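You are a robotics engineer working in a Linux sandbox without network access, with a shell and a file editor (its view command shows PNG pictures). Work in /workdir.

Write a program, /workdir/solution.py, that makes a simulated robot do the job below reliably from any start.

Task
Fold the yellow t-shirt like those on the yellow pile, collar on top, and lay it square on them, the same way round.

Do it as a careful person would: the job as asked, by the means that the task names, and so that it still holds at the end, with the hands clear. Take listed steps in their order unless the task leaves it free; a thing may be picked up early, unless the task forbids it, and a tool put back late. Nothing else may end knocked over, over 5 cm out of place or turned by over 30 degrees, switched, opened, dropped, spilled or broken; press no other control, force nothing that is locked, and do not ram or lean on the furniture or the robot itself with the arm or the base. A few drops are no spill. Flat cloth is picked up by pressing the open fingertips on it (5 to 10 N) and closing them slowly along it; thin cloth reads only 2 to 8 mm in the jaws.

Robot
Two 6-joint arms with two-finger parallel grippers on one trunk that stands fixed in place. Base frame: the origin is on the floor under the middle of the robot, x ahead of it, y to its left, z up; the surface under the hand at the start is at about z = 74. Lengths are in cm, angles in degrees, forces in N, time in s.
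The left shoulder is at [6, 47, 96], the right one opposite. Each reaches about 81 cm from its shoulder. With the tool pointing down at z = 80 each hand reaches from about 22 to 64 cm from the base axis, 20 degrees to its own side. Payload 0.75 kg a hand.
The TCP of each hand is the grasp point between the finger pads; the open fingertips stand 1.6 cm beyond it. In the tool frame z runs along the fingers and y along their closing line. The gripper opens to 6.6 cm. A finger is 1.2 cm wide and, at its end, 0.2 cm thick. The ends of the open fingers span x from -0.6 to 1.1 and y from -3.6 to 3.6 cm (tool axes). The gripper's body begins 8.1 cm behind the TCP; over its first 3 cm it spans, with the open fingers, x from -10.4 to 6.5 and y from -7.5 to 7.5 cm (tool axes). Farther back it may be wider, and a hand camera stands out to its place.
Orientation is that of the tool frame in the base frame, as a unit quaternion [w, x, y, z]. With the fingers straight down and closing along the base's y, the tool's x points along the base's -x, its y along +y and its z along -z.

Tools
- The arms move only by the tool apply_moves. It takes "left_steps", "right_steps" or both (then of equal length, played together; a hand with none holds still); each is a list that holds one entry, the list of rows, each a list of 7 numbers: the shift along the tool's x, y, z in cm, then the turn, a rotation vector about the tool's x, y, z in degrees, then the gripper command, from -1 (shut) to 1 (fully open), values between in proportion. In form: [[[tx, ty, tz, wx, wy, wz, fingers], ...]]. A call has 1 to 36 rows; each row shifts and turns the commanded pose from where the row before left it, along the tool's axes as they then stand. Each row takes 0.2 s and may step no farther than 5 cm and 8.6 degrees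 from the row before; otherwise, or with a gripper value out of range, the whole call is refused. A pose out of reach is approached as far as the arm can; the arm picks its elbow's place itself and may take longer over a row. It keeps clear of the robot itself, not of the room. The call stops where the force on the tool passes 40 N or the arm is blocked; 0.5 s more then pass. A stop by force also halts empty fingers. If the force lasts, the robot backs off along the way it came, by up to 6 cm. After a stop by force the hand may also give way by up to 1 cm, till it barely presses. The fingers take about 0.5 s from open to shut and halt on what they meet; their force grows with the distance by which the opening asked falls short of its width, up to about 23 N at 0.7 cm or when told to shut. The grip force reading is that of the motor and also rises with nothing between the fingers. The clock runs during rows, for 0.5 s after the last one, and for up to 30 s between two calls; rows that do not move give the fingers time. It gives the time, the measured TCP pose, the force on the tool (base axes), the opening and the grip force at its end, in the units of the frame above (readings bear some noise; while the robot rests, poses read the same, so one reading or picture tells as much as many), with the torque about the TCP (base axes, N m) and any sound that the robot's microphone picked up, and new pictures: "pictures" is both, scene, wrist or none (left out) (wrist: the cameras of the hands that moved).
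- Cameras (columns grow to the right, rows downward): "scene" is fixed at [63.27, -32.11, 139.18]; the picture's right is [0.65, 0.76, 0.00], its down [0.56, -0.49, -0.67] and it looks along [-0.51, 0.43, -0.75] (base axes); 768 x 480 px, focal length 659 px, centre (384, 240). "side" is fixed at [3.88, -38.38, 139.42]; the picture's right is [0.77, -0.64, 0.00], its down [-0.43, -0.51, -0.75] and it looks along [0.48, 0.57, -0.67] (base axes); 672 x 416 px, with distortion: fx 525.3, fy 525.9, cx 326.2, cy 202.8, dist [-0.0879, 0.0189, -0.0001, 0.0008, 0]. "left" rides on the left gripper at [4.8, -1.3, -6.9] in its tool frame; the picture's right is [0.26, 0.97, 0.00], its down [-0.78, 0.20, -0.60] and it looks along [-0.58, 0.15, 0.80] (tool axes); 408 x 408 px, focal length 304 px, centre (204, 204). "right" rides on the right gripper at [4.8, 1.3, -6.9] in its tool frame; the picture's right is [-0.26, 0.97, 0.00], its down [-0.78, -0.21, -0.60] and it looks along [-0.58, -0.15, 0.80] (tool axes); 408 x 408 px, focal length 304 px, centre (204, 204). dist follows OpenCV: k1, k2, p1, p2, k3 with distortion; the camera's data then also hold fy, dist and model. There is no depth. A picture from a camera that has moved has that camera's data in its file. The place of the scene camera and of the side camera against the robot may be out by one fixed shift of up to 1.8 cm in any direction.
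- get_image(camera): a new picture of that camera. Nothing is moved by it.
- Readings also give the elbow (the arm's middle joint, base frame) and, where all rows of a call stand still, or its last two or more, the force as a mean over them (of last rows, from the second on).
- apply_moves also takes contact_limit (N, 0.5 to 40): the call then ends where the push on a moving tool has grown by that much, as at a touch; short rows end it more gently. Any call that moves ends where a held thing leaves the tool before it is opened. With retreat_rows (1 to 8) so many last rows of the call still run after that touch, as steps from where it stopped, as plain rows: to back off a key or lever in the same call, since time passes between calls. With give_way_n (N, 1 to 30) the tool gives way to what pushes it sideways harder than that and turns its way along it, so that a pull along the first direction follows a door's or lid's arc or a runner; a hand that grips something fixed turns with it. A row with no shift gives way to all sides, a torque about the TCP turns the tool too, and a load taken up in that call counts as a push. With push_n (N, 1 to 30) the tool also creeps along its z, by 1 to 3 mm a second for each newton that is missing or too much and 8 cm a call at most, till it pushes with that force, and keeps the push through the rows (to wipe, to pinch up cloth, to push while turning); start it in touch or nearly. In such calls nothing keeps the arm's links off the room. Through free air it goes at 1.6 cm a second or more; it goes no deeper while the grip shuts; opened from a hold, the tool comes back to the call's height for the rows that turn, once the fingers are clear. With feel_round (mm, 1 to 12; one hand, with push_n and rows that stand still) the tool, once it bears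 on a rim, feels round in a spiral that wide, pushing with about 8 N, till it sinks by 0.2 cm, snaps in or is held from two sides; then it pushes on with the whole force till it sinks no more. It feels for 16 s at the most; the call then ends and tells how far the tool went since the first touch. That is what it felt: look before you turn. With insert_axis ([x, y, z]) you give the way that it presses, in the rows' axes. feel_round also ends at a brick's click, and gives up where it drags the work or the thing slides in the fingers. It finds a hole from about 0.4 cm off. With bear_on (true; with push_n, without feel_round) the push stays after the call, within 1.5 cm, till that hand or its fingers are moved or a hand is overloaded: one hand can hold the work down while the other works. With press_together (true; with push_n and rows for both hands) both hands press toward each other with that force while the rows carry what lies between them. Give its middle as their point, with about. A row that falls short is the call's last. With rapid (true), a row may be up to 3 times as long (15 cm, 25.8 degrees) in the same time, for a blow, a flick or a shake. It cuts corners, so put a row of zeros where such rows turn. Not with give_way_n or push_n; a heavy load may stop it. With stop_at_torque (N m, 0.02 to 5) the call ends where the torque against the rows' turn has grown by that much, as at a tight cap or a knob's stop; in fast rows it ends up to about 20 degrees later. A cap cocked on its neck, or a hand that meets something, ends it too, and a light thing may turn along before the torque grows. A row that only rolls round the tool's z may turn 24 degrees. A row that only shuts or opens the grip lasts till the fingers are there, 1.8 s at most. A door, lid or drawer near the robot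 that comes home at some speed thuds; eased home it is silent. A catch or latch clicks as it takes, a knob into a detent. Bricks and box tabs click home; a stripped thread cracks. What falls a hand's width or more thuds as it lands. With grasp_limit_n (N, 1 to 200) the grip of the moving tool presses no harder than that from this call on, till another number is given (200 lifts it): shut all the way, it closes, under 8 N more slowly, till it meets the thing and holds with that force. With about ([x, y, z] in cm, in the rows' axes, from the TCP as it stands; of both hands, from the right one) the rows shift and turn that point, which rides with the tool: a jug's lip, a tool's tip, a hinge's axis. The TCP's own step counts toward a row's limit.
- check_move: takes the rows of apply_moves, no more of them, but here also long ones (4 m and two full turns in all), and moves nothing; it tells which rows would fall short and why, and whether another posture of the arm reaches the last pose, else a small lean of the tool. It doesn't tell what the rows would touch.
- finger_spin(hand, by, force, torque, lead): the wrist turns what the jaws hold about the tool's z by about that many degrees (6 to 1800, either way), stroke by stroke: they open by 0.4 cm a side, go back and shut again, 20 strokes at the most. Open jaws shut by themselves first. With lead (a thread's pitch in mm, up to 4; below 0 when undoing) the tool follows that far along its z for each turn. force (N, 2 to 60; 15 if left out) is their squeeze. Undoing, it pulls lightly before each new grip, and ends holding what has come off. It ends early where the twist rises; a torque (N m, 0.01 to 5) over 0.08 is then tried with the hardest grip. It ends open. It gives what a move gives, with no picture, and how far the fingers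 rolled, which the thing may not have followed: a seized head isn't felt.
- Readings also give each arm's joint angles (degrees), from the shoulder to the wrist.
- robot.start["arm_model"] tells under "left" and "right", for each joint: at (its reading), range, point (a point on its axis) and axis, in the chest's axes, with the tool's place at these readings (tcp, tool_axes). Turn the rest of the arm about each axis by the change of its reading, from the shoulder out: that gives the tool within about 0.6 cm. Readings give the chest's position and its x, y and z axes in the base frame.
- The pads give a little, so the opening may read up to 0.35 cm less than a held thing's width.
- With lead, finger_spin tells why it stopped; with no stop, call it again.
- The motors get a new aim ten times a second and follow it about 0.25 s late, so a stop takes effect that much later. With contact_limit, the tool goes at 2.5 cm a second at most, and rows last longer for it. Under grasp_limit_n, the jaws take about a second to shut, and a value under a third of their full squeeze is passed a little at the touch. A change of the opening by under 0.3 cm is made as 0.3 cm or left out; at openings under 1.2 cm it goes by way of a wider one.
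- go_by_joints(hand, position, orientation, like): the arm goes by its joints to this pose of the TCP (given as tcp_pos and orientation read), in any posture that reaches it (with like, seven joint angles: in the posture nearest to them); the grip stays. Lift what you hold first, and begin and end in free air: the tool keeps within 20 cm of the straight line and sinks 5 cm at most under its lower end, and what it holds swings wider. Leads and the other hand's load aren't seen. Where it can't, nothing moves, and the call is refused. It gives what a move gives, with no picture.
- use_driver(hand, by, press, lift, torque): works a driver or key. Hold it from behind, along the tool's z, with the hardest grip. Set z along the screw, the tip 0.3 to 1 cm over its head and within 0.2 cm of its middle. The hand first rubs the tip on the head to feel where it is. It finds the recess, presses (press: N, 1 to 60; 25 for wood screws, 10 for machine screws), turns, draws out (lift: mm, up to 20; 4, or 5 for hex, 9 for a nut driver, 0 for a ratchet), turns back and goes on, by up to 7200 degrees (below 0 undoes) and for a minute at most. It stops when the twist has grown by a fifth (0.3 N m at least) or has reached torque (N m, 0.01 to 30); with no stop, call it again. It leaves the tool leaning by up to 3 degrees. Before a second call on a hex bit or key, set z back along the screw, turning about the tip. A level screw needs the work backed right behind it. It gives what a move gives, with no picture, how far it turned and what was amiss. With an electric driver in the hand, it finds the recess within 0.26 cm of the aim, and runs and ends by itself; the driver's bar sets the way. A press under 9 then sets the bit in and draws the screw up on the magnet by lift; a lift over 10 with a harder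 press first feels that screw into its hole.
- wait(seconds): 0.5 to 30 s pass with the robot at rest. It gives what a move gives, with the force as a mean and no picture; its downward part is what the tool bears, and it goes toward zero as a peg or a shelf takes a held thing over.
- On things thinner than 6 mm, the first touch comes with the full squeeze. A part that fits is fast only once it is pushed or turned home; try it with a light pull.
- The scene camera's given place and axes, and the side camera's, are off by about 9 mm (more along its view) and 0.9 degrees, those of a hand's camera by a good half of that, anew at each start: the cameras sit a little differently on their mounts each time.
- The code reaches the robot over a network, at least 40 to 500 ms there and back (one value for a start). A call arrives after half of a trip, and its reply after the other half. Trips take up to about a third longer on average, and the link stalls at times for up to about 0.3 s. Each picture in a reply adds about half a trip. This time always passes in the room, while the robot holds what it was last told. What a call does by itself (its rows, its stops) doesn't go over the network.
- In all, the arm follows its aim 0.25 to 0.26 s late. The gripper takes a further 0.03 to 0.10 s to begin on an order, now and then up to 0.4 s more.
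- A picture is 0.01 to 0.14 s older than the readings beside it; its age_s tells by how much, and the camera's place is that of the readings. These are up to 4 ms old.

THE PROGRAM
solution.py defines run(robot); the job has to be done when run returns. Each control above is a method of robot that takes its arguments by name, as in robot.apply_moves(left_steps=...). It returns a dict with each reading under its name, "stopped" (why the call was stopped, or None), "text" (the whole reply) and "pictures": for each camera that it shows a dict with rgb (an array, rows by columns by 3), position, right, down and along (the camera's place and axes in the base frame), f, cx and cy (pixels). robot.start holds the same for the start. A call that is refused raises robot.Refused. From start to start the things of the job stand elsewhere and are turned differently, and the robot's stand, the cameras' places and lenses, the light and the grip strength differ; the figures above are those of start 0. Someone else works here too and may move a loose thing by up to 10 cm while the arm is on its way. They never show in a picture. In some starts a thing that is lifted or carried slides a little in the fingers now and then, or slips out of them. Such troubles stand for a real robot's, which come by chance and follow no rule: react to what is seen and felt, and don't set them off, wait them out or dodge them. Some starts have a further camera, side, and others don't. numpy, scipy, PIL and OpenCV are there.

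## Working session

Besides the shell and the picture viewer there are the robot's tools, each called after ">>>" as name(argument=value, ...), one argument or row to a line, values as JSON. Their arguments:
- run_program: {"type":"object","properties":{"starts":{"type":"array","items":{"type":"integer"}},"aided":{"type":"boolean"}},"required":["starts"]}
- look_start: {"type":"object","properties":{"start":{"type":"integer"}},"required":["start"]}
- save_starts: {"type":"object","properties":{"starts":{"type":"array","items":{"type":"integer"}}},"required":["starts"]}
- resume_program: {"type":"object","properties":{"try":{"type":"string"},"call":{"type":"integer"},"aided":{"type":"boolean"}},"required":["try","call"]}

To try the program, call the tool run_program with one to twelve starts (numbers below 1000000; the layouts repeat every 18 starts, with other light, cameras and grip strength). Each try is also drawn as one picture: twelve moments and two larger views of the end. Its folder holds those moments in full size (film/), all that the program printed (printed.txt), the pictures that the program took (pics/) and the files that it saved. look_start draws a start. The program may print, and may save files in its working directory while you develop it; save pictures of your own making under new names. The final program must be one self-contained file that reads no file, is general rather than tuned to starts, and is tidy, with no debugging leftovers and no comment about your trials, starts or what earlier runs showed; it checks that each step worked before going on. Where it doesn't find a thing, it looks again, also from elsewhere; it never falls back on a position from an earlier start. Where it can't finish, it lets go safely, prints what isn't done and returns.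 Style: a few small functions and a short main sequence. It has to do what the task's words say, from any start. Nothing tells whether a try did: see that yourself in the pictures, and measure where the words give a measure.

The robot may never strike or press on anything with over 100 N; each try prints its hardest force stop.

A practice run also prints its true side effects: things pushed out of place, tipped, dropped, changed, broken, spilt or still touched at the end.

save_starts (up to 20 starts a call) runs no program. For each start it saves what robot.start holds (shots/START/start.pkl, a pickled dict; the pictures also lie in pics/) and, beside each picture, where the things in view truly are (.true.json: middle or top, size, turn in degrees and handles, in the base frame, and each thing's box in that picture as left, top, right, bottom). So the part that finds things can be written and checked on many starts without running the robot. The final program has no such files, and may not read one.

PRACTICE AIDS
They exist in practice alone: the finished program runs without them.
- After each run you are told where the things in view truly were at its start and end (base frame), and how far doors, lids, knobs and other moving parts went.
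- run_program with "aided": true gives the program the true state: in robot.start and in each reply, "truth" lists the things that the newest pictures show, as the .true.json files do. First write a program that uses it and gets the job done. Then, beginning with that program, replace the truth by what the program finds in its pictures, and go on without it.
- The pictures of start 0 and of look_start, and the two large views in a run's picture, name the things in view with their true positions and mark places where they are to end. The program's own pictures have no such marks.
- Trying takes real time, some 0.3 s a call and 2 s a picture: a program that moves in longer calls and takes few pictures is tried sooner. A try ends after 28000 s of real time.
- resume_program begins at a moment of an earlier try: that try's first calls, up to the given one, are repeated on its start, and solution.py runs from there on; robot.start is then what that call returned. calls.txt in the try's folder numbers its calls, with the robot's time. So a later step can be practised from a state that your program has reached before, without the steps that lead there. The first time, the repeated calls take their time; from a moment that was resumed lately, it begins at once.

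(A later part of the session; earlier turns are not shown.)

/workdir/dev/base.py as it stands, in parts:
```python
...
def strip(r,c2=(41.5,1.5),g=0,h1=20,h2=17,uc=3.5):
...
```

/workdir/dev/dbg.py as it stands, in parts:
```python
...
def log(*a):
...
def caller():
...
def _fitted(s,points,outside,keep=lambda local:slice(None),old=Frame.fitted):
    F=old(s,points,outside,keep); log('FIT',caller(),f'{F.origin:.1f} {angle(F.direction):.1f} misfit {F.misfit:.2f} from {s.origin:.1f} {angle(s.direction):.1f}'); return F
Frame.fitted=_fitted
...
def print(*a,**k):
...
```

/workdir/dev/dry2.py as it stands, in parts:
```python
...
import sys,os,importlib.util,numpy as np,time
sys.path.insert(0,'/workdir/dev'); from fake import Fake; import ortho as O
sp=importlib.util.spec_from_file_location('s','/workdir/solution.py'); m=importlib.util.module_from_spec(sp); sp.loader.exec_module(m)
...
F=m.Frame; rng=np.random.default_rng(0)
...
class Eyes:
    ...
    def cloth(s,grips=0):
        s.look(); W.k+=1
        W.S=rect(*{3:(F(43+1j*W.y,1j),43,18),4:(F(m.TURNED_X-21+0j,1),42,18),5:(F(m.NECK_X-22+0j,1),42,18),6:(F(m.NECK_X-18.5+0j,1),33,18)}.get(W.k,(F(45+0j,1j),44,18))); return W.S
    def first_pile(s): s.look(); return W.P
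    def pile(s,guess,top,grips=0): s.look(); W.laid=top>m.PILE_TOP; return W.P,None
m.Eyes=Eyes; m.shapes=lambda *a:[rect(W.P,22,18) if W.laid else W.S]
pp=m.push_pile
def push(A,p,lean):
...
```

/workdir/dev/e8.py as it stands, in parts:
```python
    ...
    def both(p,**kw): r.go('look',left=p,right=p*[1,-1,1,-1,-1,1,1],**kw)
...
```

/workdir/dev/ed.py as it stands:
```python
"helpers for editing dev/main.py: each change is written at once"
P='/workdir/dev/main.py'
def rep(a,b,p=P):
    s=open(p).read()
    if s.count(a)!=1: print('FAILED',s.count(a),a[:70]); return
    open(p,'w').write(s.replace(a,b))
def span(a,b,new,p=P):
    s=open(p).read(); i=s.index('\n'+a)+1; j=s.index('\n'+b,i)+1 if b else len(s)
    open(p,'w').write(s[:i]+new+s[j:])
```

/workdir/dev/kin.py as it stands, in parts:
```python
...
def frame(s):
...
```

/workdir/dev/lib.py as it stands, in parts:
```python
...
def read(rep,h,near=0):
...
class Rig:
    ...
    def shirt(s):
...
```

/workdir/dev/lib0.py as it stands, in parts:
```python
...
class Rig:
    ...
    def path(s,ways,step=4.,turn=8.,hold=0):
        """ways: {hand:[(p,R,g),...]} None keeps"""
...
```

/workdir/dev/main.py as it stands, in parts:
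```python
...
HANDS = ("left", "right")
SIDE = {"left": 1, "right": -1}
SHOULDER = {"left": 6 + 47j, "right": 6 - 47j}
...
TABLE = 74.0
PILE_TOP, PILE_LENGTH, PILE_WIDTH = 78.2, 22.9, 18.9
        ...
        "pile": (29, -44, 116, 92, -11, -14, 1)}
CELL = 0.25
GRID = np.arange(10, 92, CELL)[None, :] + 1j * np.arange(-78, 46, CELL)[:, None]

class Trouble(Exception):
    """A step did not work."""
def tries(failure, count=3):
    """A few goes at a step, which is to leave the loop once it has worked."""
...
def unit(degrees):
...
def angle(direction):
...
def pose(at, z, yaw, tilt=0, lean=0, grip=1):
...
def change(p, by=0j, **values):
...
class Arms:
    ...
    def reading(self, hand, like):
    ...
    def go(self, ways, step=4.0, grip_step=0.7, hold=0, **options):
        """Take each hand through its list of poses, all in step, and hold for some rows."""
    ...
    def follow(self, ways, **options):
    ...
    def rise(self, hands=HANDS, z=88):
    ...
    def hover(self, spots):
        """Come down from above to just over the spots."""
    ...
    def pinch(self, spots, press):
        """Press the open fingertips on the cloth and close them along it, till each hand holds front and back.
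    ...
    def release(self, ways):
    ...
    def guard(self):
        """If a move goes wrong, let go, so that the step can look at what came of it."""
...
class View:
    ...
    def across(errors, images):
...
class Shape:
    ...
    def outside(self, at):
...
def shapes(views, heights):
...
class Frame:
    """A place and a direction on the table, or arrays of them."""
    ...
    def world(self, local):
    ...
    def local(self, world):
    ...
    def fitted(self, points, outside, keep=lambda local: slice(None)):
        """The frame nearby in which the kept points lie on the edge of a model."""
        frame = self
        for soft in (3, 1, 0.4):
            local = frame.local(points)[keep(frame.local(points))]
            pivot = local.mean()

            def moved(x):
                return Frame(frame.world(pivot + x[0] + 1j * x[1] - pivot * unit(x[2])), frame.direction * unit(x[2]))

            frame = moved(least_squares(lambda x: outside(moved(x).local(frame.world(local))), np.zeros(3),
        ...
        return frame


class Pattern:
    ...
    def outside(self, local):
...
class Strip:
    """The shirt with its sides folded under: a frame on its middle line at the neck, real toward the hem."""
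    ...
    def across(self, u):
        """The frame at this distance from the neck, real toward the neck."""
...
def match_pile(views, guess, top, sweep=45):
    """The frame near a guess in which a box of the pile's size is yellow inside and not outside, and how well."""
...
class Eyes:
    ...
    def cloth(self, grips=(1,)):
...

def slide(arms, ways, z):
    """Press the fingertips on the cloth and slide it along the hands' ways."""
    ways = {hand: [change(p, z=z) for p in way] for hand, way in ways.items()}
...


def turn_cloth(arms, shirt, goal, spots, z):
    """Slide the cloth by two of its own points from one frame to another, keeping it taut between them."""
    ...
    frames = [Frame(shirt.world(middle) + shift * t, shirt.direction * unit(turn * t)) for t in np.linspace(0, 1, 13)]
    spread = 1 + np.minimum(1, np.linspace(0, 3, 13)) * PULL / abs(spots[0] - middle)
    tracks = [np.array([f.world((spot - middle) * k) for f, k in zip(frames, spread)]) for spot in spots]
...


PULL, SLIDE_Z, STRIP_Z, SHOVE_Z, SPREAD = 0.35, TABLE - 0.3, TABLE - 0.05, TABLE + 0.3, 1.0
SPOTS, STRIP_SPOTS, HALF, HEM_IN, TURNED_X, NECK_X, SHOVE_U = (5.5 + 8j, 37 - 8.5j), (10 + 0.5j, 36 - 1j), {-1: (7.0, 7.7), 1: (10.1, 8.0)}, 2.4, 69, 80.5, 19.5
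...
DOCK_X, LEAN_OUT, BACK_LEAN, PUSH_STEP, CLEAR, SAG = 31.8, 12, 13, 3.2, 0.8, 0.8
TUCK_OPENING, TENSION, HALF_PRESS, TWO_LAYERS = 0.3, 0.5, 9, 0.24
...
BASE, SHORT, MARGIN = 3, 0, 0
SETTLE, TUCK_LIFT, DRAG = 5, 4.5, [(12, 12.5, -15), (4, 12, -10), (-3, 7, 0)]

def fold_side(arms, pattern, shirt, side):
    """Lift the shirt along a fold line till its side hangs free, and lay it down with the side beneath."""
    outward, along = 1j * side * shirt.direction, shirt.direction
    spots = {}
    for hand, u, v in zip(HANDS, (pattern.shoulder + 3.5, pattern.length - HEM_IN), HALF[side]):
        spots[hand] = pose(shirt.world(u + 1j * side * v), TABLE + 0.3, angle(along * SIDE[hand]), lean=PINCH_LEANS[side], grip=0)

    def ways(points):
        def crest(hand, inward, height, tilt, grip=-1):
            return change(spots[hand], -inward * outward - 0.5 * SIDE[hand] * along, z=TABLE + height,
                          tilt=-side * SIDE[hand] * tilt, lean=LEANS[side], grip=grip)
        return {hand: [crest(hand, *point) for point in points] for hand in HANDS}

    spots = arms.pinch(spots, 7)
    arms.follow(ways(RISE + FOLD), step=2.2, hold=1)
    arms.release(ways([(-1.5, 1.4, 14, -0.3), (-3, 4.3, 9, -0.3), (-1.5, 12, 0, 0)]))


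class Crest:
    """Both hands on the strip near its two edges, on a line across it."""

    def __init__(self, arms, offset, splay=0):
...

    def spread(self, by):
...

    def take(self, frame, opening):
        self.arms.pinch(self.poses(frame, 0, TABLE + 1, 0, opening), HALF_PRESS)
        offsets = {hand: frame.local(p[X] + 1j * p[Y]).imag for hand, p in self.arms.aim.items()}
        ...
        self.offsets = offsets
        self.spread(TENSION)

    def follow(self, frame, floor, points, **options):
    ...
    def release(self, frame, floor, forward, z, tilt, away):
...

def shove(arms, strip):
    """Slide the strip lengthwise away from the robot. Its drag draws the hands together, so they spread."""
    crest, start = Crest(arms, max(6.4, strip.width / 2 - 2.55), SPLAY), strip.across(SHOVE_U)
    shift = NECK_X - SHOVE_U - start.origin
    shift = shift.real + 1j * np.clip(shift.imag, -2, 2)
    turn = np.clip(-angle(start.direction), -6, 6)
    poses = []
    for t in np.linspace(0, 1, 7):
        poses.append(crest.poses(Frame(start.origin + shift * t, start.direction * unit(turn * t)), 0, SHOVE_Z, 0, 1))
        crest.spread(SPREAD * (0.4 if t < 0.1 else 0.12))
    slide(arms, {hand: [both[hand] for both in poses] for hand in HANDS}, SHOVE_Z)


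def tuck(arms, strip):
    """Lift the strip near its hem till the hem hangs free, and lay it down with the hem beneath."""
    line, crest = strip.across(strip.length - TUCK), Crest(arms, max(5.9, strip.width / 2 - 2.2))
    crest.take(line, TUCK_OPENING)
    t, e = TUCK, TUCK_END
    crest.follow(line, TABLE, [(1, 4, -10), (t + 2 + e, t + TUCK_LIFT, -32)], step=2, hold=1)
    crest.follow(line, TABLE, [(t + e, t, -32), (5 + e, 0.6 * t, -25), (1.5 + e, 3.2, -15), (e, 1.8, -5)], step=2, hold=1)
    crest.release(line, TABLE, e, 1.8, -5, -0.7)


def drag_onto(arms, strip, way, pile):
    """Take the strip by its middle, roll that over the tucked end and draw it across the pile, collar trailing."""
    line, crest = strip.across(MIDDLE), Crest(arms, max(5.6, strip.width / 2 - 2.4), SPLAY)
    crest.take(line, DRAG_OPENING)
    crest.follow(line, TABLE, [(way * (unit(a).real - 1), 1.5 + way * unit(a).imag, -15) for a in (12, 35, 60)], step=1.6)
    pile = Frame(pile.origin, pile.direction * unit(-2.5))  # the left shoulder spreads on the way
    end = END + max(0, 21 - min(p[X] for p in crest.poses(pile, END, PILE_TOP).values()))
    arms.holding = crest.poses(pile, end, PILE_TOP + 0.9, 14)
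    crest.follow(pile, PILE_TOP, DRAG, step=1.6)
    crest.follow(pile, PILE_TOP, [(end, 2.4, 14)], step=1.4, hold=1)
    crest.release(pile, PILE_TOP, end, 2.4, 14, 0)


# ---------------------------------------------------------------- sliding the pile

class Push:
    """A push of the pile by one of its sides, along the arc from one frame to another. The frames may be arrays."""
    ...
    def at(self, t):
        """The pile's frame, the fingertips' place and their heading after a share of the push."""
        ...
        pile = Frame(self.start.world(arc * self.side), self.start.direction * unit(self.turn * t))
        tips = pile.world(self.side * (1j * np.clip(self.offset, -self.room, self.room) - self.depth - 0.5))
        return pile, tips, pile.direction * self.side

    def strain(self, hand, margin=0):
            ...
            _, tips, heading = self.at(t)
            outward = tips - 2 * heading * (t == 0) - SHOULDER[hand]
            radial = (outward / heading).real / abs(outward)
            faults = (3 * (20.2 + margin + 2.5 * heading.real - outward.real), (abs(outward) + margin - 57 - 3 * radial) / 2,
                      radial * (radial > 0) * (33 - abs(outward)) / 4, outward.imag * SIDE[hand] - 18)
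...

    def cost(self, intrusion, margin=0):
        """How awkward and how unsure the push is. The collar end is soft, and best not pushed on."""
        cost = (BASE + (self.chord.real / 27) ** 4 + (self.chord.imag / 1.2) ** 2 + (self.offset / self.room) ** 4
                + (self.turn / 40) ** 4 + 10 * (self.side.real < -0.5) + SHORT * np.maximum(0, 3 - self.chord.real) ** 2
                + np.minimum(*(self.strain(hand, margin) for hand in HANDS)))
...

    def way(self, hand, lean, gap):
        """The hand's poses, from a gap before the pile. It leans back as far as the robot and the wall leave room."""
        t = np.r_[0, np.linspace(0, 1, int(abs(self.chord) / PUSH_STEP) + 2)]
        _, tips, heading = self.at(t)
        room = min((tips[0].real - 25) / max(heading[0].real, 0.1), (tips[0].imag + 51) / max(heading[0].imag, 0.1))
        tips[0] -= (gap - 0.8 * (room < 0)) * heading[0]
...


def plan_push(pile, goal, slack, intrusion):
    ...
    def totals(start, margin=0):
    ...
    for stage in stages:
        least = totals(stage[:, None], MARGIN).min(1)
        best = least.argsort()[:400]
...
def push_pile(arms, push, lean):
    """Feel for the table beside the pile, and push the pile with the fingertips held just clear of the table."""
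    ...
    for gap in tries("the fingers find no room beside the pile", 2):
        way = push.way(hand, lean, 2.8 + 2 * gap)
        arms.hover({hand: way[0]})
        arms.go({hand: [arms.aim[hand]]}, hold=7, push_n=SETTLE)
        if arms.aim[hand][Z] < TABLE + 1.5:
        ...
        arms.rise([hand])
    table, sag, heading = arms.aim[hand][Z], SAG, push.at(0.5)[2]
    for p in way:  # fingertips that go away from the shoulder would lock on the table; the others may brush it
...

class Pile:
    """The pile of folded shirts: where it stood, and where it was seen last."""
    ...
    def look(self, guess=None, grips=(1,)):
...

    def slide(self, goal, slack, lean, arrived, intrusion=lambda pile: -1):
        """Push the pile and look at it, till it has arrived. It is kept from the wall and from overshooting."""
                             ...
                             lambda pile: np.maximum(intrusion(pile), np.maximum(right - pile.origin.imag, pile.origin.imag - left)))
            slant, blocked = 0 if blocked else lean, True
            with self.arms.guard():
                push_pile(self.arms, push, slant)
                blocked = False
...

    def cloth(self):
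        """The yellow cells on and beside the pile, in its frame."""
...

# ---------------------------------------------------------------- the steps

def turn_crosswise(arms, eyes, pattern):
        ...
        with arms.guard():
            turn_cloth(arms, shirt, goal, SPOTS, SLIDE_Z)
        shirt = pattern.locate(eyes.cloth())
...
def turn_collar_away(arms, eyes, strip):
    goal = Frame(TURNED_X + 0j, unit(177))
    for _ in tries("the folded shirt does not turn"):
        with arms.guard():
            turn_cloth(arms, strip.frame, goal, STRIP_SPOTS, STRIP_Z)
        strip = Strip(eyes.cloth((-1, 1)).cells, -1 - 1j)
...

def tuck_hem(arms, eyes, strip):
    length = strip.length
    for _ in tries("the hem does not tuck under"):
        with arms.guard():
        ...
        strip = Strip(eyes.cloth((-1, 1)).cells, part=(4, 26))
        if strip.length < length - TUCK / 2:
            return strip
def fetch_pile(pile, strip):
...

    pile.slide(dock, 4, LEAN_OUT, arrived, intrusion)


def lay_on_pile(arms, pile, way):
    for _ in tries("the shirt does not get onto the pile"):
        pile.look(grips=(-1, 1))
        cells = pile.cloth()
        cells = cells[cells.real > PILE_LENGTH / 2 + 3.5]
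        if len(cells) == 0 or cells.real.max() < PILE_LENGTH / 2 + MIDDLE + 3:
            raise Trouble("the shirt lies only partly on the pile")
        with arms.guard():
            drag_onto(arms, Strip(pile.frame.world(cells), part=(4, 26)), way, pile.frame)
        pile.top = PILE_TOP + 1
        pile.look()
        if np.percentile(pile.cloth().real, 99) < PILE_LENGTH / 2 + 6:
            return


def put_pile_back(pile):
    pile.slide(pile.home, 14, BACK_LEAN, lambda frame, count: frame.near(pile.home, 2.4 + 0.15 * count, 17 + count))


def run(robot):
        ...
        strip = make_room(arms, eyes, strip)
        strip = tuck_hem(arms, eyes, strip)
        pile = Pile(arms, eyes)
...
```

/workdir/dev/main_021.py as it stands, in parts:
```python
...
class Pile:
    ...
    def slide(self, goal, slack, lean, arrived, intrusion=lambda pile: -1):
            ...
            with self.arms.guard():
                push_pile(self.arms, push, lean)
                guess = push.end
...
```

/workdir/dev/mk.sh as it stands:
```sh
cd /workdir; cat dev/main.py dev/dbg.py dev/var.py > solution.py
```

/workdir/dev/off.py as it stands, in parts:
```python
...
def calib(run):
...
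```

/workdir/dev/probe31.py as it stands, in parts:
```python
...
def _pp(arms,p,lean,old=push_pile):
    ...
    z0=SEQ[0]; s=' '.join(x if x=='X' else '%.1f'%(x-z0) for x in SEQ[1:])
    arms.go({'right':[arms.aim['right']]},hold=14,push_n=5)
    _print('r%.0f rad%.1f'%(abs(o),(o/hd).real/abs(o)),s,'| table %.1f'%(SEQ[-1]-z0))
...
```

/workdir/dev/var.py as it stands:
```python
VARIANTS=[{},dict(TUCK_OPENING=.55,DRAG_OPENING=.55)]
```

```bash
cd /workdir && python3 - <<'E'
import re,glob,numpy as np
np.set_printoptions(precision=1,suppress=True,linewidth=220)
def arr(s): return [np.array(x.split(),float) for x in re.findall(r'\[([^\]]*)\]',s)]
for key in('crosswise/turn_cloth/slide t','away/turn_cloth/slide t','shove/slide t'):
    R=[]
    for f in sorted(glob.glob('/workdir/runs/0[23][93]_start*/log.txt')):
        L=[arr(l) for l in open(f) if key in l]
        if len(L)>=4: R.append([L[i][1][2] for i in range(4)]+[L[i][2][2] for i in range(4)])
    R=np.array(R); print(key,len(R)); print(R.T)
E
grep -E "fold_side" runs/033_start75/log.txt | grep -v hover | cut -c1-170 | head -24; grep "^FIT" runs/033_start75/log.txt | cut -c1-150
```

```text
crosswise/turn_cloth/slide t 24
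[[ 0.6  0.6  0.7  0.8  0.6  0.6  0.5  0.5  0.7  0.7  0.5  0.9  0.6  0.6  0.8  0.6  0.6  0.6  0.6  0.5  0.6  0.7  0.6  0.7]
 [ 0.9  1.1  0.8  0.8  0.9  1.2  0.9  0.9  1.4  0.9  0.9  0.8  0.8  1.2  0.8  0.8  0.9  1.2  0.8  0.9  0.9  1.4  0.9  1.1]
 [ 0.5  0.6  0.6  0.7  0.6  0.6  0.6  0.5  0.7  0.7  0.5  0.8  0.5  0.6  0.7  0.6  0.6  0.6  0.5  0.5  0.5  0.7  0.6  0.6]
 [ 0.6  0.5  0.4  0.6  0.6  0.5  0.6  0.5  0.7  0.5  0.7  0.6  0.6  0.5  0.6  0.5  0.6  0.6  0.6  0.5  0.5  0.7  0.7  0.7]
 [ 4.6  5.1  0.9  7.4  4.   6.1  3.2  7.9  7.1 12.6  4.1  7.4  1.2  8.9  6.7  3.6  6.6  8.8  1.8  3.4  2.3  8.5  2.3  4.7]
 [ 5.4  7.   7.1  5.1  6.6  8.9  6.8  7.9  9.5  7.2  4.4  5.1  5.4  7.9  5.   4.8  5.2  7.1  6.7  5.8  4.8  8.1  5.8  9.9]
 [ 4.6  5.9  6.3  5.7  4.3  5.   4.2  4.1  6.2  6.3  4.7  8.3  5.8  5.7  5.9  3.8  6.4  6.5  4.1  4.8  4.9  5.9  4.7  5.2]
 [ 7.6  6.5  8.2  9.8  8.6  7.8  7.9  7.9 10.   7.6  9.4  9.7 10.8  7.4 11.   8.1  9.5  7.7  9.9  9.3  8.7 10.3  9.8 10.6]]
away/turn_cloth/slide t 24
[[ 0.6  0.7  0.6  0.7  0.6  0.6  0.7  0.6  0.7  0.7  0.6  1.   0.6  0.7  0.7  0.7  0.6  0.7  0.6  0.5  0.7  0.8  0.7  0.8]
 [ 0.4  0.4  0.3  0.6  0.5  0.3  0.5  0.3  0.6  0.3  0.5  0.4  0.5  0.4  0.8  0.4  0.5  0.3  0.5  0.3  0.4  0.5  0.5  0.6]
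 [ 1.3  1.4  1.4  1.9  1.3  0.9  0.9  0.7  2.2  1.7  1.3  2.1  1.4  1.4  1.9  0.6  1.4  1.   0.9  0.6  1.1  2.2  1.2  1.3]
 [ 0.3  0.4  0.2  0.6  0.6  0.4  0.5  0.3  0.8  0.4  0.7  0.4  0.5  0.4  0.8  0.2  0.6  0.4  0.5  0.3  0.4  0.7  0.7  0.5]
 [17.3 15.7 15.2 18.1 17.  15.2 17.6 16.  14.9 17.5 15.5 22.2 17.2 18.8 19.  16.1 15.1 15.8 17.9 16.5 18.5 19.9 16.4 19.3]
 [17.2 10.8 13.1 13.4 12.8 10.4 14.5 12.9 17.8 11.7 16.1 13.3 17.8 12.4 17.8 16.2 14.6 18.9 14.4 12.  15.6 20.1 16.6 17.7]
 [16.3 11.2 14.4 14.6 16.4 10.1  9.7  8.8 15.2 14.4 12.  18.3 16.7 11.7 17.9 10.  14.8 11.7 11.7  7.6 10.  16.9 13.5 13. ]
 [16.5 12.5 10.8 12.3 14.3 10.7 14.8 12.  17.1 12.  15.5 14.5 13.3 11.7 17.2 11.4 15.8 15.8 14.  11.6 15.1 19.8 15.7 15.4]]
shove/slide t 24
[[ 0.3  0.5  0.6  0.8  0.6  0.3  0.1 -0.1  0.9  0.8  0.4  1.   0.4  0.5  0.8  0.3  0.5  0.3  0.2 -0.2  0.3  1.   0.5  0.5]
 [ 0.6  0.5 -0.   0.6  0.4  0.   0.4  0.2  0.9  0.4  0.5  0.1  0.5  0.5  0.5  0.3  0.4  0.   0.4  0.1  0.2  0.8  0.5  0.8]
 [ 0.1  0.9  0.9  1.1  0.8  0.5  0.2 -0.2  1.2  1.   0.7  1.3  0.2  0.9  1.1  0.7  0.7  0.5  0.2 -0.2  0.5  1.2  0.8  0.8]
 [ 0.8  0.6 -0.1  1.3  0.7 -0.2  0.8  0.2  1.2  0.4  0.9  0.1  0.6  0.7  0.8  0.5  0.7 -0.2  0.7  0.1  0.3  0.9  0.8  1.1]
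 [12.8 14.3 15.2 17.6 15.9 14.5  9.8  8.  17.9 16.  12.4 18.1 12.2 15.3 14.4 10.7 13.4 10.4  6.4  8.6 11.8 18.4 11.5 13.1]
 [16.  13.1  8.6 14.4  9.2  6.6 12.8 11.  18.  12.4 14.6 11.6 13.1 14.1 12.2 11.2 12.7 11.2 13.4 10.2 12.5 21.4 15.1 16.6]
 [ 6.1  8.6 11.  11.9 12.2  8.3  6.2  5.5 13.6  3.2  9.5 16.3  8.2 11.   3.5 12.  10.3  6.8  8.2  4.3  8.8  3.4  9.1  9.7]
 [11.5  7.6  6.8 13.   7.3  3.5 11.5  6.4 14.   3.7 10.   7.3 10.1  9.1  2.2 10.7  8.7  4.9 10.3  7.4 11.7  3.2 11.9 10.8]]
 14 fold_side/pinch/shut_on t=42 l [ 37.6  16.8  74.9 -84.5   0.3  -7.4   0. ] off [-0.1  0.  -0.7 -0.3  0.2  0.4] F [-3.5  4.  11. ] w 3.35 
 14 fold_side/pinch/shut_on t=42 r [ 38.7 -20.5  74.9  87.2   2.1  -9.    0. ] off [ 0.2  0.1 -0.7  0.1 -0.   1. ] F [-3.  -1.9 13.4] w 3.3 
 15 fold_side/pinch/shut_on t=46 l [ 37.5  16.8  74.2 -84.8   0.5  -7.   -1. ] off [ 0.2 -0.1  0.   0.2  0.1  0.2] F [-1.3  1.8  9.5] w 0.32 
 15 fold_side/pinch/shut_on t=46 r [ 38.8 -20.4  74.2  87.3   2.1  -8.   -1. ] off [ 0.1 -0.   0.   0.  -0.4 -0.1] F [ 0.   0.6 11.1] w 0.29 
 16 fold_sides/fold_side t=52 l [ 36.1  17.3  75.3 -84.   13.7  -6.8  -1. ] off [-0.2  0.1 -0.3  0.1 -0.2 -0.2] F [-2.1  1.8  0.9] w 0.31 
 16 fold_sides/fold_side t=52 r [ 37.2 -21.   75.3  86.4 -12.3  -8.8  -1. ] off [-0.5 -0.3 -0.4  0.   0.3 -0.3] F [-1.4 -0.9  1.6] w 0.22 
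 17 fold_sides/fold_side/release t=54 l [ 36.1  17.3  86.  -84.9   0.1  -7.2   0. ] off [-0.3  0.5 -1.6 -0.1 -0.8 -1.6] F [ 0.6 -0.6 -3.3] w 3.3 
 17 fold_sides/fold_side/release t=54 r [ 37.2 -21.   86.   87.9   2.5  -8.6   0. ] off [-0.5 -0.3 -1.4  0.1  1.4 -1.4] F [ 0.1 -0.1 -1.2] w 3.33 
 19 fold_sides/cloth/views t=58 l [ 28.  24. 115. -92.  11.  -8.   1.] off [ 0.3 -0.1 -1.1  0.4 -1.  -0.9] F [ 0.   0.6 -1.4] w 6.57 
 19 fold_sides/cloth/views t=58 r [ 28. -24. 115.  92. -11.  -8.   1.] off [ 0.3  0.2 -1.   0.2  1.3 -1.1] F [ 0.2 -0.8 -1.6] w 6.58 
LOOK 4 call 19 fold_sides/cloth [('neck', [42.3, 21.9, 74.2], 'own', [[44.7, -19.2, 74.8], [55.8, -19.0, 74.2], [66.9, 13.3, 74.6], [48.5, 12.6, 74.1]], 'cor', [[56.9, -1
FIT fold_sides/locate_by_half 41.5+22.4j -91.4 misfit 1.41 from 40.6+22.4j -87.4
 22 fold_side/pinch/shut_on t=65 l [ 51.5  18.1  74.9 -88.1   0.7  16.1   0. ] off [ 0.1 -0.1 -0.2  0.1  0.1  0.3] F [-1.5  0.9  9.9] w 3.35 
 22 fold_side/pinch/shut_on t=65 r [ 48.5 -19.1  74.9  83.8   3.3  16.    0. ] off [-0.2 -0.3 -0.3 -0.3  1.1 -0.7] F [-6.6 -3.2  8.2] w 3.23 
 23 fold_side/pinch/shut_on t=69 l [ 51.6  18.1  74.7 -87.9   0.8  16.4  -1. ] off [ 0.  -0.   0.   0.1  0.1  0.1] F [ 0.5 -0.3  8.5] w 0.31 
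 23 fold_side/pinch/shut_on t=69 r [ 48.3 -19.4  74.6  83.5   4.4  15.3  -1. ] off [ 0.4  0.4  0.   0.1 -0.9  1. ] F [-1.6 -1.7  7.9] w 0.15 
 24 fold_sides/fold_side/pinch t=70 r [ 48.6 -19.   77.2  83.6   3.5  16.4  -0.2] off [-0.6 -0.4 -1.8  0.   1.4 -1.1] F [ 3.7  2.9 -1.4] w 2.65 
 27 fold_side/pinch/shut_on t=76 r [ 48.5 -18.6  74.9  83.9   3.4  17.6   0.3] off [ 0.2 -0.  -0.3 -0.2  0.1  0. ] F [-3.1 -2.  11.1] w 4.28 
 28 fold_side/pinch/shut_on t=81 r [ 48.7 -18.6  74.6  83.7   3.5  17.7  -1. ] off [ 0.1  0.3  0.   0.1 -0.3  0.1] F [-1.1  0.   8.4] w 0.21 
 29 fold_sides/fold_side/pinch t=82 r [ 48.7 -18.3  77.3  83.9   3.3  17.7  -0.2] off [-0.7 -0.6 -2.1 -0.1  1.7 -1.7] F [ 2.5  1.8 -3.1] w 2.65 
 32 fold_side/pinch/shut_on t=87 r [ 48.5 -18.1  74.9  84.1   6.   19.3   0.3] off [-0.1 -0.3 -0.1 -0.3  0.6 -0.7] F [-5.3 -4.3 11. ] w 4.26 
 33 fold_side/pinch/shut_on t=93 r [ 48.5 -18.4  74.8  83.8   6.6  18.6  -1. ] off [ 0.3  0.4 -0.   0.2 -0.4  0.6] F [-0.4 -1.3 10.6] w 0.27 
 34 fold_sides/fold_side t=99 l [ 53.   18.6  75.3 -88.2 -13.7  29.3  -1. ] off [-0.3 -0.2 -0.3  0.5 -0.9  0.1] F [ 1.8  0.  10.8] w 0.31 
 34 fold_sides/fold_side t=99 r [ 50.  -18.6  75.3  85.2  17.6  30.1  -1. ] off [-0.5 -0.  -0.1  0.2  1.3 -0.4] F [-2.1 -2.6 14.2] w 0.27 
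FIT turn_crosswise/locate 42.4+22.3j -85.8 misfit 1.28 from 42.8+21.7j -85.0
FIT turn_crosswise/locate 44.4+21.2j -87.4 misfit 1.11 from 42.4+22.3j -85.8
FIT fold_sides/locate_by_half 41.5+22.4j -91.4 misfit 1.41 from 40.6+22.4j -87.4
```

```bash
cd /workdir && python3 - <<'E'
import sys; sys.path.insert(0,'/workdir/dev')
from ed import *
# planner
rep('BASE + (self.chord','6 + (self.chord'); rep('SHORT * np.maximum(0, 3','np.maximum(0, 3'); rep('totals(stage[:, None], MARGIN)','totals(stage[:, None], margin=1)')
rep('faults = (3 * (20.2','faults = (4 * (20.2')
rep("- self.depth - 0.5))","- self.depth))")
rep('way = push.way(hand, lean, 2.8 + 2 * gap)','way = push.way(hand, lean, 3.3 + 2 * gap)')
rep("outward = tips - 2 * heading * (t == 0) - SHOULDER[hand]","outward = tips - 2.5 * heading * (t == 0) - SHOULDER[hand]")
rep("room = min((tips[0].real - 25) / max(heading[0].real, 0.1), (tips[0].imag + 51) / max(heading[0].imag, 0.1))",
    "room = min((tips[0].real - 25) / max(heading[0].real, 0.1), (tips[0].imag + 51) / max(heading[0].imag, 0.1)) - 0.5")
span('    table, sag, heading =','class Pile:','''    table, lift, heading = arms.aim[hand][Z], 1.05, push.at(0.5)[2]
    for p in way:  # fingertips that go away from the shoulder would lock on the table; the others may brush it
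        arms.follow({hand: [change(p, z=table + lift)]}, contact_limit=25)
        level = table + np.clip(0.5 + unit(angle((p[X] + 1j * p[Y] - SHOULDER[hand]) / heading)).real, 0.15, 0.85)
        lift = max(0.8, lift + 0.7 * (level - arms.reading(hand, p)[Z]))
    arms.go({hand: [change(arms.aim[hand], -2 * push.at(1)[2], z=table + lift + 1)]})


''')
rep('push_n=SETTLE','push_n=5'); rep('/ PUSH_STEP','/ 3.2')
# sliding
span('def slide(arms','def turn_cloth','''def slide(arms, ways, z, depth):
    """Press the fingertips on the cloth and slide it along the hands' ways.

    The hands are sent to the height z, but not more than a depth below where they meet the cloth.
    """
    arms.hover({hand: change(way[0], z=max(z + 0.6, TABLE + 0.5)) for hand, way in ways.items()})
    arms.follow({hand: [change(way[0], z=z)] for hand, way in ways.items()}, step=0.8, hold=1)
    heights = {hand: max(z, arms.reading(hand, way[0])[Z] - depth) for hand, way in ways.items()}
    arms.follow({hand: [change(p, z=heights[hand]) for p in way] for hand, way in ways.items()}, step=2.5, hold=1)
    arms.rise(z=TABLE + 6)


''')
rep('def turn_cloth(arms, shirt, goal, spots, z):','def turn_cloth(arms, shirt, goal, spots, z, depth):')
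rep('    slide(arms, ways, z)\n','    slide(arms, ways, z, depth)\n')
rep('* PULL / abs','* 0.35 / abs')
rep('turn_cloth(arms, shirt, goal, SPOTS, SLIDE_Z)','turn_cloth(arms, shirt, goal, (5.5 + 8j, 37 - 8.5j), TABLE - 0.3, 1.5)')
rep('turn_cloth(arms, strip.frame, goal, STRIP_SPOTS, STRIP_Z)','turn_cloth(arms, strip.frame, goal, (10 + 0.5j, 36 - 1j), TABLE - 0.05, 0.6)')
rep('TURNED_X + 0j','69 + 0j')
span('PULL, SLIDE_Z','def fold_side','')
span('def fold_side(','class Crest','''def fold_side(arms, pattern, shirt, side):
    """Lift the shirt along a fold line till its side hangs free, and lay it down with the side beneath."""
    outward, along = 1j * side * shirt.direction, shirt.direction
    offsets, pinch_lean, lean = ((10.1, 8.0), 14, 28) if side > 0 else ((7.0, 7.7), -10, -10)
    spots = {hand: pose(shirt.world(u + 1j * side * v), TABLE + 0.3, angle(along * SIDE[hand]), lean=pinch_lean, grip=0)
             for hand, u, v in zip(HANDS, (pattern.shoulder + 3.5, pattern.length - 2.4), offsets)}

    def ways(points):
        def crest(hand, inward, height, tilt, grip=-1):
            return change(spots[hand], -inward * outward - 0.5 * SIDE[hand] * along, z=TABLE + height,
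                          tilt=-side * SIDE[hand] * tilt, lean=lean, grip=grip)
        return {hand: [crest(hand, *point) for point in points] for hand in HANDS}

    up = [(1.8, 6, 9), (5.5, 12.2, 19), (9.5, 16.3, 27), (14, 18.5, 32), (14, 18.5, 32)]
    down = [(11, 16, 32), (4, 8, 30), (0.5, 4, 24), (-1.5, 1.3, 14)]
    spots = arms.pinch(spots, 7)
    arms.follow(ways(up + down), step=2.2, hold=1)
    arms.release(ways([(-1.5, 1.4, 14, -0.3), (-3, 4.3, 9, -0.3), (-1.5, 12, 0, 0)]))


''')
rep('''    def take(self, frame, opening):
        self.arms.pinch(self.poses(frame, 0, TABLE + 1, 0, opening), HALF_PRESS)''','''    def take(self, frame):
        """Pinch the strip on the line, and draw it taut between the hands."""
        self.arms.pinch(self.poses(frame, 0, TABLE + 1, 0, 0.55), 9)''')
rep('self.spread(TENSION)','self.spread(0.5)')
span('def shove(','# ---------------------------------------------------------------- sliding the pile','''def shove(arms, strip):
    """Slide the strip lengthwise away from the robot. Its drag draws the hands together, so they spread."""
    crest, start = Crest(arms, max(6.4, strip.width / 2 - 2.55), SPLAY), strip.across(19.5)
    shift = NECK_X - 19.5 - start.origin
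    shift = shift.real + 1j * np.clip(shift.imag, -2, 2)
    turn = np.clip(-angle(start.direction), -6, 6)
    poses = []
    for t in np.linspace(0, 1, 7):
        poses.append(crest.poses(Frame(start.origin + shift * t, start.direction * unit(turn * t)), 0, TABLE + 0.3, 0, 1))
        crest.spread(0.4 if t == 0 else 0.12)
    slide(arms, {hand: [both[hand] for both in poses] for hand in HANDS}, TABLE + 0.3, 0.15)


def tuck(arms, strip):
    """Lift the strip near its hem till the hem hangs free, and lay it down with the hem beneath."""
    line, crest = strip.across(strip.length - TUCK), Crest(arms, max(5.9, strip.width / 2 - 2.2))
    crest.take(line)
    crest.follow(line, TABLE, [(1, 4, -10), (11, 14, -32)], step=2, hold=1)
    crest.follow(line, TABLE, [(9, 9.5, -32), (4.5, 5.7, -25), (1, 3.2, -15), (-0.5, 1.8, -5)], step=2, hold=1)
    crest.release(line, TABLE, -0.5, 1.8, -5, -0.7)


def drag_onto(arms, strip, way, pile):
    """Take the strip by its middle, roll that over the tucked end and draw it across the pile, collar trailing.

    The aim lies a little to the left, since the shirt creeps ahead when the pile is pushed back.
    """
    line, crest = strip.across(MIDDLE), Crest(arms, max(5.6, strip.width / 2 - 2.4), SPLAY)
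    crest.take(line)
    crest.follow(line, TABLE, [(way * (unit(a).real - 1), 1.5 + way * unit(a).imag, -15) for a in (12, 35, 60)], step=1.6)
    pile = Frame(pile.world(0.6j), pile.direction * unit(-1.5))
    end = -9.55 + max(0, 21 - min(p[X] for p in crest.poses(pile, -9.55, PILE_TOP).values()))  # clear of the robot
    arms.holding = crest.poses(pile, end, PILE_TOP + 0.9, 14)
    crest.follow(pile, PILE_TOP, [(12, 12.5, -15), (4, 12, -10), (-3, 7, 0)], step=1.6)
    crest.follow(pile, PILE_TOP, [(end, 2.4, 14)], step=1.4, hold=1)
    crest.release(pile, PILE_TOP, end, 2.4, 14, 0)


''')
rep('''CELL = 0.25
''','''TWO_LAYERS = 0.24  # the least opening of jaws that hold the shirt's front and back
SPLAY = 20  # turns the hands' bodies toward the robot where they work far out
TUCK, MIDDLE = 9.5, 20.8  # the cross folds of the strip: from its hem, and from its neck
NECK_X, DOCK_X = 80.5, 31.8  # where the neck and the pile lie for the last fold
CELL = 0.25
''')
rep('pile.slide(dock, 4, LEAN_OUT, arrived, intrusion)','pile.slide(dock, 4, arrived, intrusion)')
rep('pile.slide(pile.home, 14, BACK_LEAN, lambda','pile.slide(pile.home, 14, lambda')
rep('def slide(self, goal, slack, lean, arrived,','def slide(self, goal, slack, arrived,')
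rep('slant, blocked = 0 if blocked else lean, True','lean, blocked = 0 if blocked else 13, True'); rep('push_pile(self.arms, push, slant)','push_pile(self.arms, push, lean)')
rep('''def tuck_hem(arms, eyes, strip):
    length = strip.length
''','''def tuck_hem(arms, eyes, pattern, strip):
''')
rep('if strip.length < length - TUCK / 2:','if strip.length < pattern.length - 0.7 * TUCK:')
rep('strip = tuck_hem(arms, eyes, strip)','strip = tuck_hem(arms, eyes, pattern, strip)')
rep('''        local = frame.local(points)
        frame.misfit = np.percentile(abs(outside(local[keep(local)])), 80)
''','')
rep("log('FIT',caller(),f'{F.origin:.1f} {angle(F.direction):.1f} misfit {F.misfit:.2f} from","L=F.local(points); mf=np.percentile(abs(outside(L[keep(L)])),80); log('FIT',caller(),f'{F.origin:.1f} {angle(F.direction):.1f} misfit {mf:.2f} from",'/workdir/dev/dbg.py')
rep('m.TURNED_X','69','/workdir/dev/dry2.py')
E
echo 'VARIANTS=[{}]' > dev/var.py; sh dev/mk.sh; python3 -m pyflakes dev/main.py 2>/dev/null; python3 dev/dry2.py 0 4 15 8; grep -n "TWO_LAYERS\|CLEAR\|SAG\b" dev/main.py
```

```text
== 0 37.2 -45.5 33  32-17/-6(c9)  31-0/2(c6)  30-19/-1(c7)  36-46/25(c8)  4s
== 4 57.6 -51.8 -27  59-49/-21(c6)  57-55/-7(c7)  51-35/37(c14)  42-26/54(c6)  31-8/11(c8)  32-1/3(c7)  37-15/31(c7)  47-49/7(c10)  58-48/-5(c9)  57-52/-12(c10)  9s
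== 15 51.7 -41.6 -23  32-36/-6(c22)  32-15/5(c6)  32+1/1(c7)  35-14/31(c7)  44-41/4(c9)  51-42/-7(c10)  5s
== 8 39.8 -42.4 -30  37-46/-9(c9)  36-26/20(c7)  32+1/-1(c7)  34-14/29(c7)  40-34/1(c7)  39-42/-21(c7)  5s|27:TWO_LAYERS = 0.24  # the least opening of jaws that hold the shirt's front and back
231:            if not (weak := [hand for hand in HANDS if not TWO_LAYERS <= self.width(hand) < 1.5]):
```

```bash
cd /workdir && sed -i 's/pile.world(0.6j)/pile.world(1j)/' dev/main.py && cat dev/off.py; ls runs/033_start84/pics | tail -12
```

```text
import sys,json,glob,re,cv2,numpy as np,importlib.util,os
sp=importlib.util.spec_from_file_location('s','/workdir/solution.py'); m=importlib.util.module_from_spec(sp); sp.loader.exec_module(m)
def pic(f):
    d=json.load(open(f[:-4]+'.json')); d={k:(np.array(v) if isinstance(v,list) else v) for k,v in d.items()}; d['rgb']=cv2.imread(f)[:,:,::-1].copy(); return d
def looks(run):
    "list of {name:picture} for wrist looks"
    out={}
    for f in sorted(glob.glob(f'/workdir/runs/{run}/pics/*_left.png')+glob.glob(f'/workdir/runs/{run}/pics/*_right.png'),key=os.path.basename):
        n=int(os.path.basename(f)[:3]); p=pic(f)
        if n==0: continue
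        name='left' if f.endswith('left.png') else ('pile' if p['position'][1]<-38 else 'right')
        out.setdefault(n,{})[name]=p
    return list(out.values())
def calib(run):
    L=looks(run); P={**L[0],**L[1]}; V=[m.View(P[k],np.zeros(6)) for k in('pile','left','right')]; fit=m.calibrate(V)
    E=dict(zip(('pile','left','right'),[v.error for v in V])); return [V]+[[m.View(p,E[k]) for k,p in l.items()] for l in L[2:]],fit
161_left.json
161_left.png
161_right.json
161_right.png
176_left.json
176_left.png
176_right.json
176_right.png
192_right.json
192_right.png
204_right.json
204_right.png
```

```bash
cd /workdir && sh dev/mk.sh && cat > dev/endcheck.py <<'E'
import sys,re,glob,os,numpy as np
sys.path.insert(0,'/workdir/dev'); from off import *
from multiprocessing import Pool
def one(run):
    L=open(f'/workdir/runs/{run}/log.txt').read().split('\n'); n=None
    for i,l in enumerate(L):
        if l.startswith('LOOK') and any('drag_onto' in k for k in L[:i]): n=int(l.split()[1]); p=L[i+1].split(); pile=m.Frame(complex(p[2]),m.unit(float(p[3]))); break
    os.chdir('/tmp'); V,_=calib(run)
    cnt=0; j=0
    for l in L[:i+1]:
        if l.startswith('LOOK'): pass
    # the laid look is the last two-hand look with the pile at the dock
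    two=[v for v in V[1:] if len(v)==2]; best=None
    for v in two[::-1]:
        F,sc=m.match_pile(v,pile,79.2)
        if abs(F.origin-pile.origin)<1.5 and sc>.3: best=v; break
    out=[]
    for z in (77,79.5):
        c=pile.local(np.concatenate([s.cells for s in m.shapes(best,[z]) if abs(s.middle-pile.origin)<25]))
        out.append('z%.0f x %.1f %.1f y %.1f %.1f'%(z,*np.percentile(c.real,(.3,99.7)),*np.percentile(c.imag,(.3,99.7))))
    return run+' '+' | '.join(out)
runs=[os.path.basename(f) for r in sys.argv[1].split(',') for f in sorted(glob.glob(f'/workdir/runs/{r}_start*'))]
with Pool(2) as p:
    for r in p.imap(one,runs): print(r,flush=True)
E
timeout 560 python3 dev/endcheck.py 029,033; python3 dev/score.py 029 54,55,56,57,59,61,62,63,66,68,69,70
```

```text
029_start54 z77 x -11.6 12.0 y -10.4 9.8 | z80 x -11.3 11.0 y -9.1 10.3
029_start55 z77 x -11.5 12.7 y -10.5 8.9 | z80 x -11.2 11.9 y -11.2 8.8
029_start56 z77 x -11.2 11.1 y -9.8 11.6 | z80 x -11.0 10.3 y -9.8 9.8
029_start57 z77 x -11.8 11.9 y -10.5 9.8 | z80 x -11.4 11.0 y -8.9 8.7
029_start59 z77 x -11.7 11.6 y -10.6 10.6 | z80 x -11.0 10.9 y -9.4 9.1
029_start61 z77 x -11.6 11.6 y -10.7 11.4 | z80 x -11.0 10.7 y -9.7 9.9
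029_start62 z77 x -10.6 11.6 y -10.9 10.0 | z80 x -10.6 10.8 y -8.8 9.3
029_start63 z77 x -11.2 11.2 y -10.0 10.1 | z80 x -11.0 10.6 y -9.7 10.8
029_start66 z77 x -11.4 11.7 y -10.0 10.0 | z80 x -10.9 10.6 y -9.4 8.2
029_start68 z77 x -11.6 11.8 y -10.9 11.2 | z80 x -11.3 10.9 y -8.9 10.1
029_start69 z77 x -11.0 11.1 y -11.9 9.9 | z80 x -10.7 10.1 y -10.6 10.6
029_start70 z77 x -11.5 11.7 y -10.3 11.1 | z80 x -11.3 10.8 y -8.9 11.2
033_start72 z77 x -11.6 11.6 y -9.5 9.5 | z80 x -11.8 10.9 y -9.3 10.2
033_start73 z77 x -11.8 11.7 y -10.4 9.7 | z80 x -11.4 10.7 y -9.5 9.3
033_start75 z77 x -11.6 11.8 y -9.9 10.4 | z80 x -11.2 11.3 y -8.3 9.9
033_start76 z77 x -11.3 11.6 y -9.8 10.1 | z80 x -11.0 10.6 y -8.8 9.5
033_start77 z77 x -11.6 11.9 y -9.8 9.7 | z80 x -11.4 11.2 y -8.4 10.3
033_start79 z77 x -11.3 11.7 y -9.4 10.0 | z80 x -11.1 10.7 y -9.4 10.4
033_start80 z77 x -11.2 11.6 y -9.5 9.9 | z80 x -11.1 10.5 y -8.7 10.3
033_start81 z77 x -11.3 11.3 y -10.1 10.0 | z80 x -11.0 10.3 y -9.5 11.0
033_start82 z77 x -11.1 11.2 y -10.1 11.2 | z80 x -10.9 10.3 y -8.6 10.7
033_start84 z77 x -12.9 12.7 y -10.2 10.0 | z80 x -12.6 11.6 y -8.6 8.5
033_start87 z77 x -11.4 11.9 y -9.7 10.0 | z80 x -11.1 10.9 y -8.7 10.1
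033_start89 z77 x -11.4 12.1 y -9.8 10.5 | z80 x -11.1 11.0 y -8.1 9.1
54  laid 10.9+0.2 neck 10.8-0.0 cor -12.0-10.0 10.6-9.7 8.8+9.7 -10.8+8.2 hem 6+2 6-7 top 82.5 0.31 @-46
55  laid 10.1-1.0 neck 10.0-1.1 cor -10.7-9.7 9.5-9.9 8.9+8.8 -12.1+7.2 hem 5+3 6-2 top 81.9 0.29 @-42
56  laid 10.7+0.0 neck 10.9-0.4 cor -9.9-8.8 10.0-9.3 9.4+9.3 -9.5+9.1 hem 8+5 5-5 top 81.9 0.29 @-44
57  laid 9.3+1.4 neck 9.3+1.1 cor -13.8-8.5 9.6-7.6 9.0+8.1 -11.8+7.5 hem 3+1 3-6 top 82.0 0.28 @-45
59  laid 9.9-0.9 neck 10.1-1.4 cor -11.0-11.2 10.3-9.9 8.6+7.4 -11.8+5.2 hem 7+0 8-7 top 81.6 0.28 @-43
61  laid 11.1+1.2 neck 11.2+1.0 cor -8.3-9.7 11.1-8.2 7.6+12.2 -10.1+7.1 hem 8+11 6-1 top 82.2 0.29 @-46
62  laid 9.1+2.3 neck 9.1+2.0 cor -12.1-9.9 6.2-11.6 9.6+7.3 -10.5+6.3 hem 9-1 7-11 top 82.0 0.28 @-42
63  laid 10.4-0.1 neck 10.5-0.3 cor -10.9-8.7 8.5-11.1 9.7+8.6 -8.7+8.4 hem 10+2 8-7 top 82.2 0.28 @-42
66  laid 9.4-1.2 neck 9.3-1.1 cor -12.0-10.2 9.8-9.5 9.1+5.7 -12.2+5.8 hem 6+1 3-3 top 82.0 0.26 @-41
68  laid 10.3+0.9 neck 10.5+0.3 cor -11.8-9.1 9.7-8.6 8.0+11.0 -12.2+8.1 hem 5+8 5-3 top 81.8 0.3 @-40
69  laid 10.1-1.1 neck 10.2-1.3 cor -10.3-10.1 8.8-11.3 8.9+9.3 -10.7+6.2 hem 2+3 6-8 top 82.0 0.29 @-38
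70  laid 10.0+0.9 neck 10.0+0.4 cor -11.4-9.4 10.0-8.5 7.6+10.9 -11.9+7.9 hem 2+9 7-2 top 82.3 0.29 @-49
```

```bash
cd /workdir && python3 - <<'E'
import sys; sys.path.insert(0,'/workdir/dev')
from ed import *
span('    def cloth(self):','# ---------------------------------------------------------------- the steps','''    def cloth(self, z):
        """The yellow cells at a height on and beside the pile, in its frame."""
        cells = [s.cells for s in shapes(self.views, [z]) if abs(s.middle - self.frame.origin) < 45]
        if not cells:
            raise Trouble("the pile is not to be seen")
        return self.frame.local(np.concatenate(cells))


''')
span('def lay_on_pile(','def put_pile_back','''def lay_on_pile(arms, pile, way):
    """Make the last fold by drawing the strip onto the pile."""
    for _ in tries("the shirt does not get onto the pile"):
        pile.look(grips=(-1, 1))
        cells = pile.cloth(TABLE + 0.6)
        cells = cells[cells.real > PILE_LENGTH / 2 + 3.5]
        if len(cells) == 0 or cells.real.max() < PILE_LENGTH / 2 + MIDDLE + 3:
            raise Trouble("the shirt lies only partly on the pile")
        with arms.guard():
            drag_onto(arms, Strip(pile.frame.world(cells), part=(4, 26)), way, pile.frame)
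        pile.top = PILE_TOP + 1
        pile.look()
        cells = pile.cloth(PILE_TOP - 1)
        if np.percentile(np.maximum(abs(cells.real) - PILE_LENGTH / 2, abs(cells.imag) - PILE_WIDTH / 2), 99.5) < 3:
            return


''')
E
sed -i 's/^m.Eyes=Eyes; m.shapes=lambda \*a:\[rect(W.P,22,18) if W.laid else W.S\]/m.Eyes=Eyes; m.shapes=lambda *a:[rect(W.P,22,18) if W.laid else W.S]/' dev/dry2.py; sh dev/mk.sh; python3 dev/dry2.py 0 11; echo; cp dev/main.py dev/main_034.py
```

```text
== 0 37.2 -45.5 33  32-17/-6(c9)  31-0/2(c6)  30-19/-1(c7)  36-46/25(c8)  3s
== 11 58.3 -47.7 1  51-29/44(c11)  42-23/63(c7)  31-10/10(c11)  32/1(c7)  35-18/24(c7)  50-52/26(c9)  59-48/8(c7)  5s|
```

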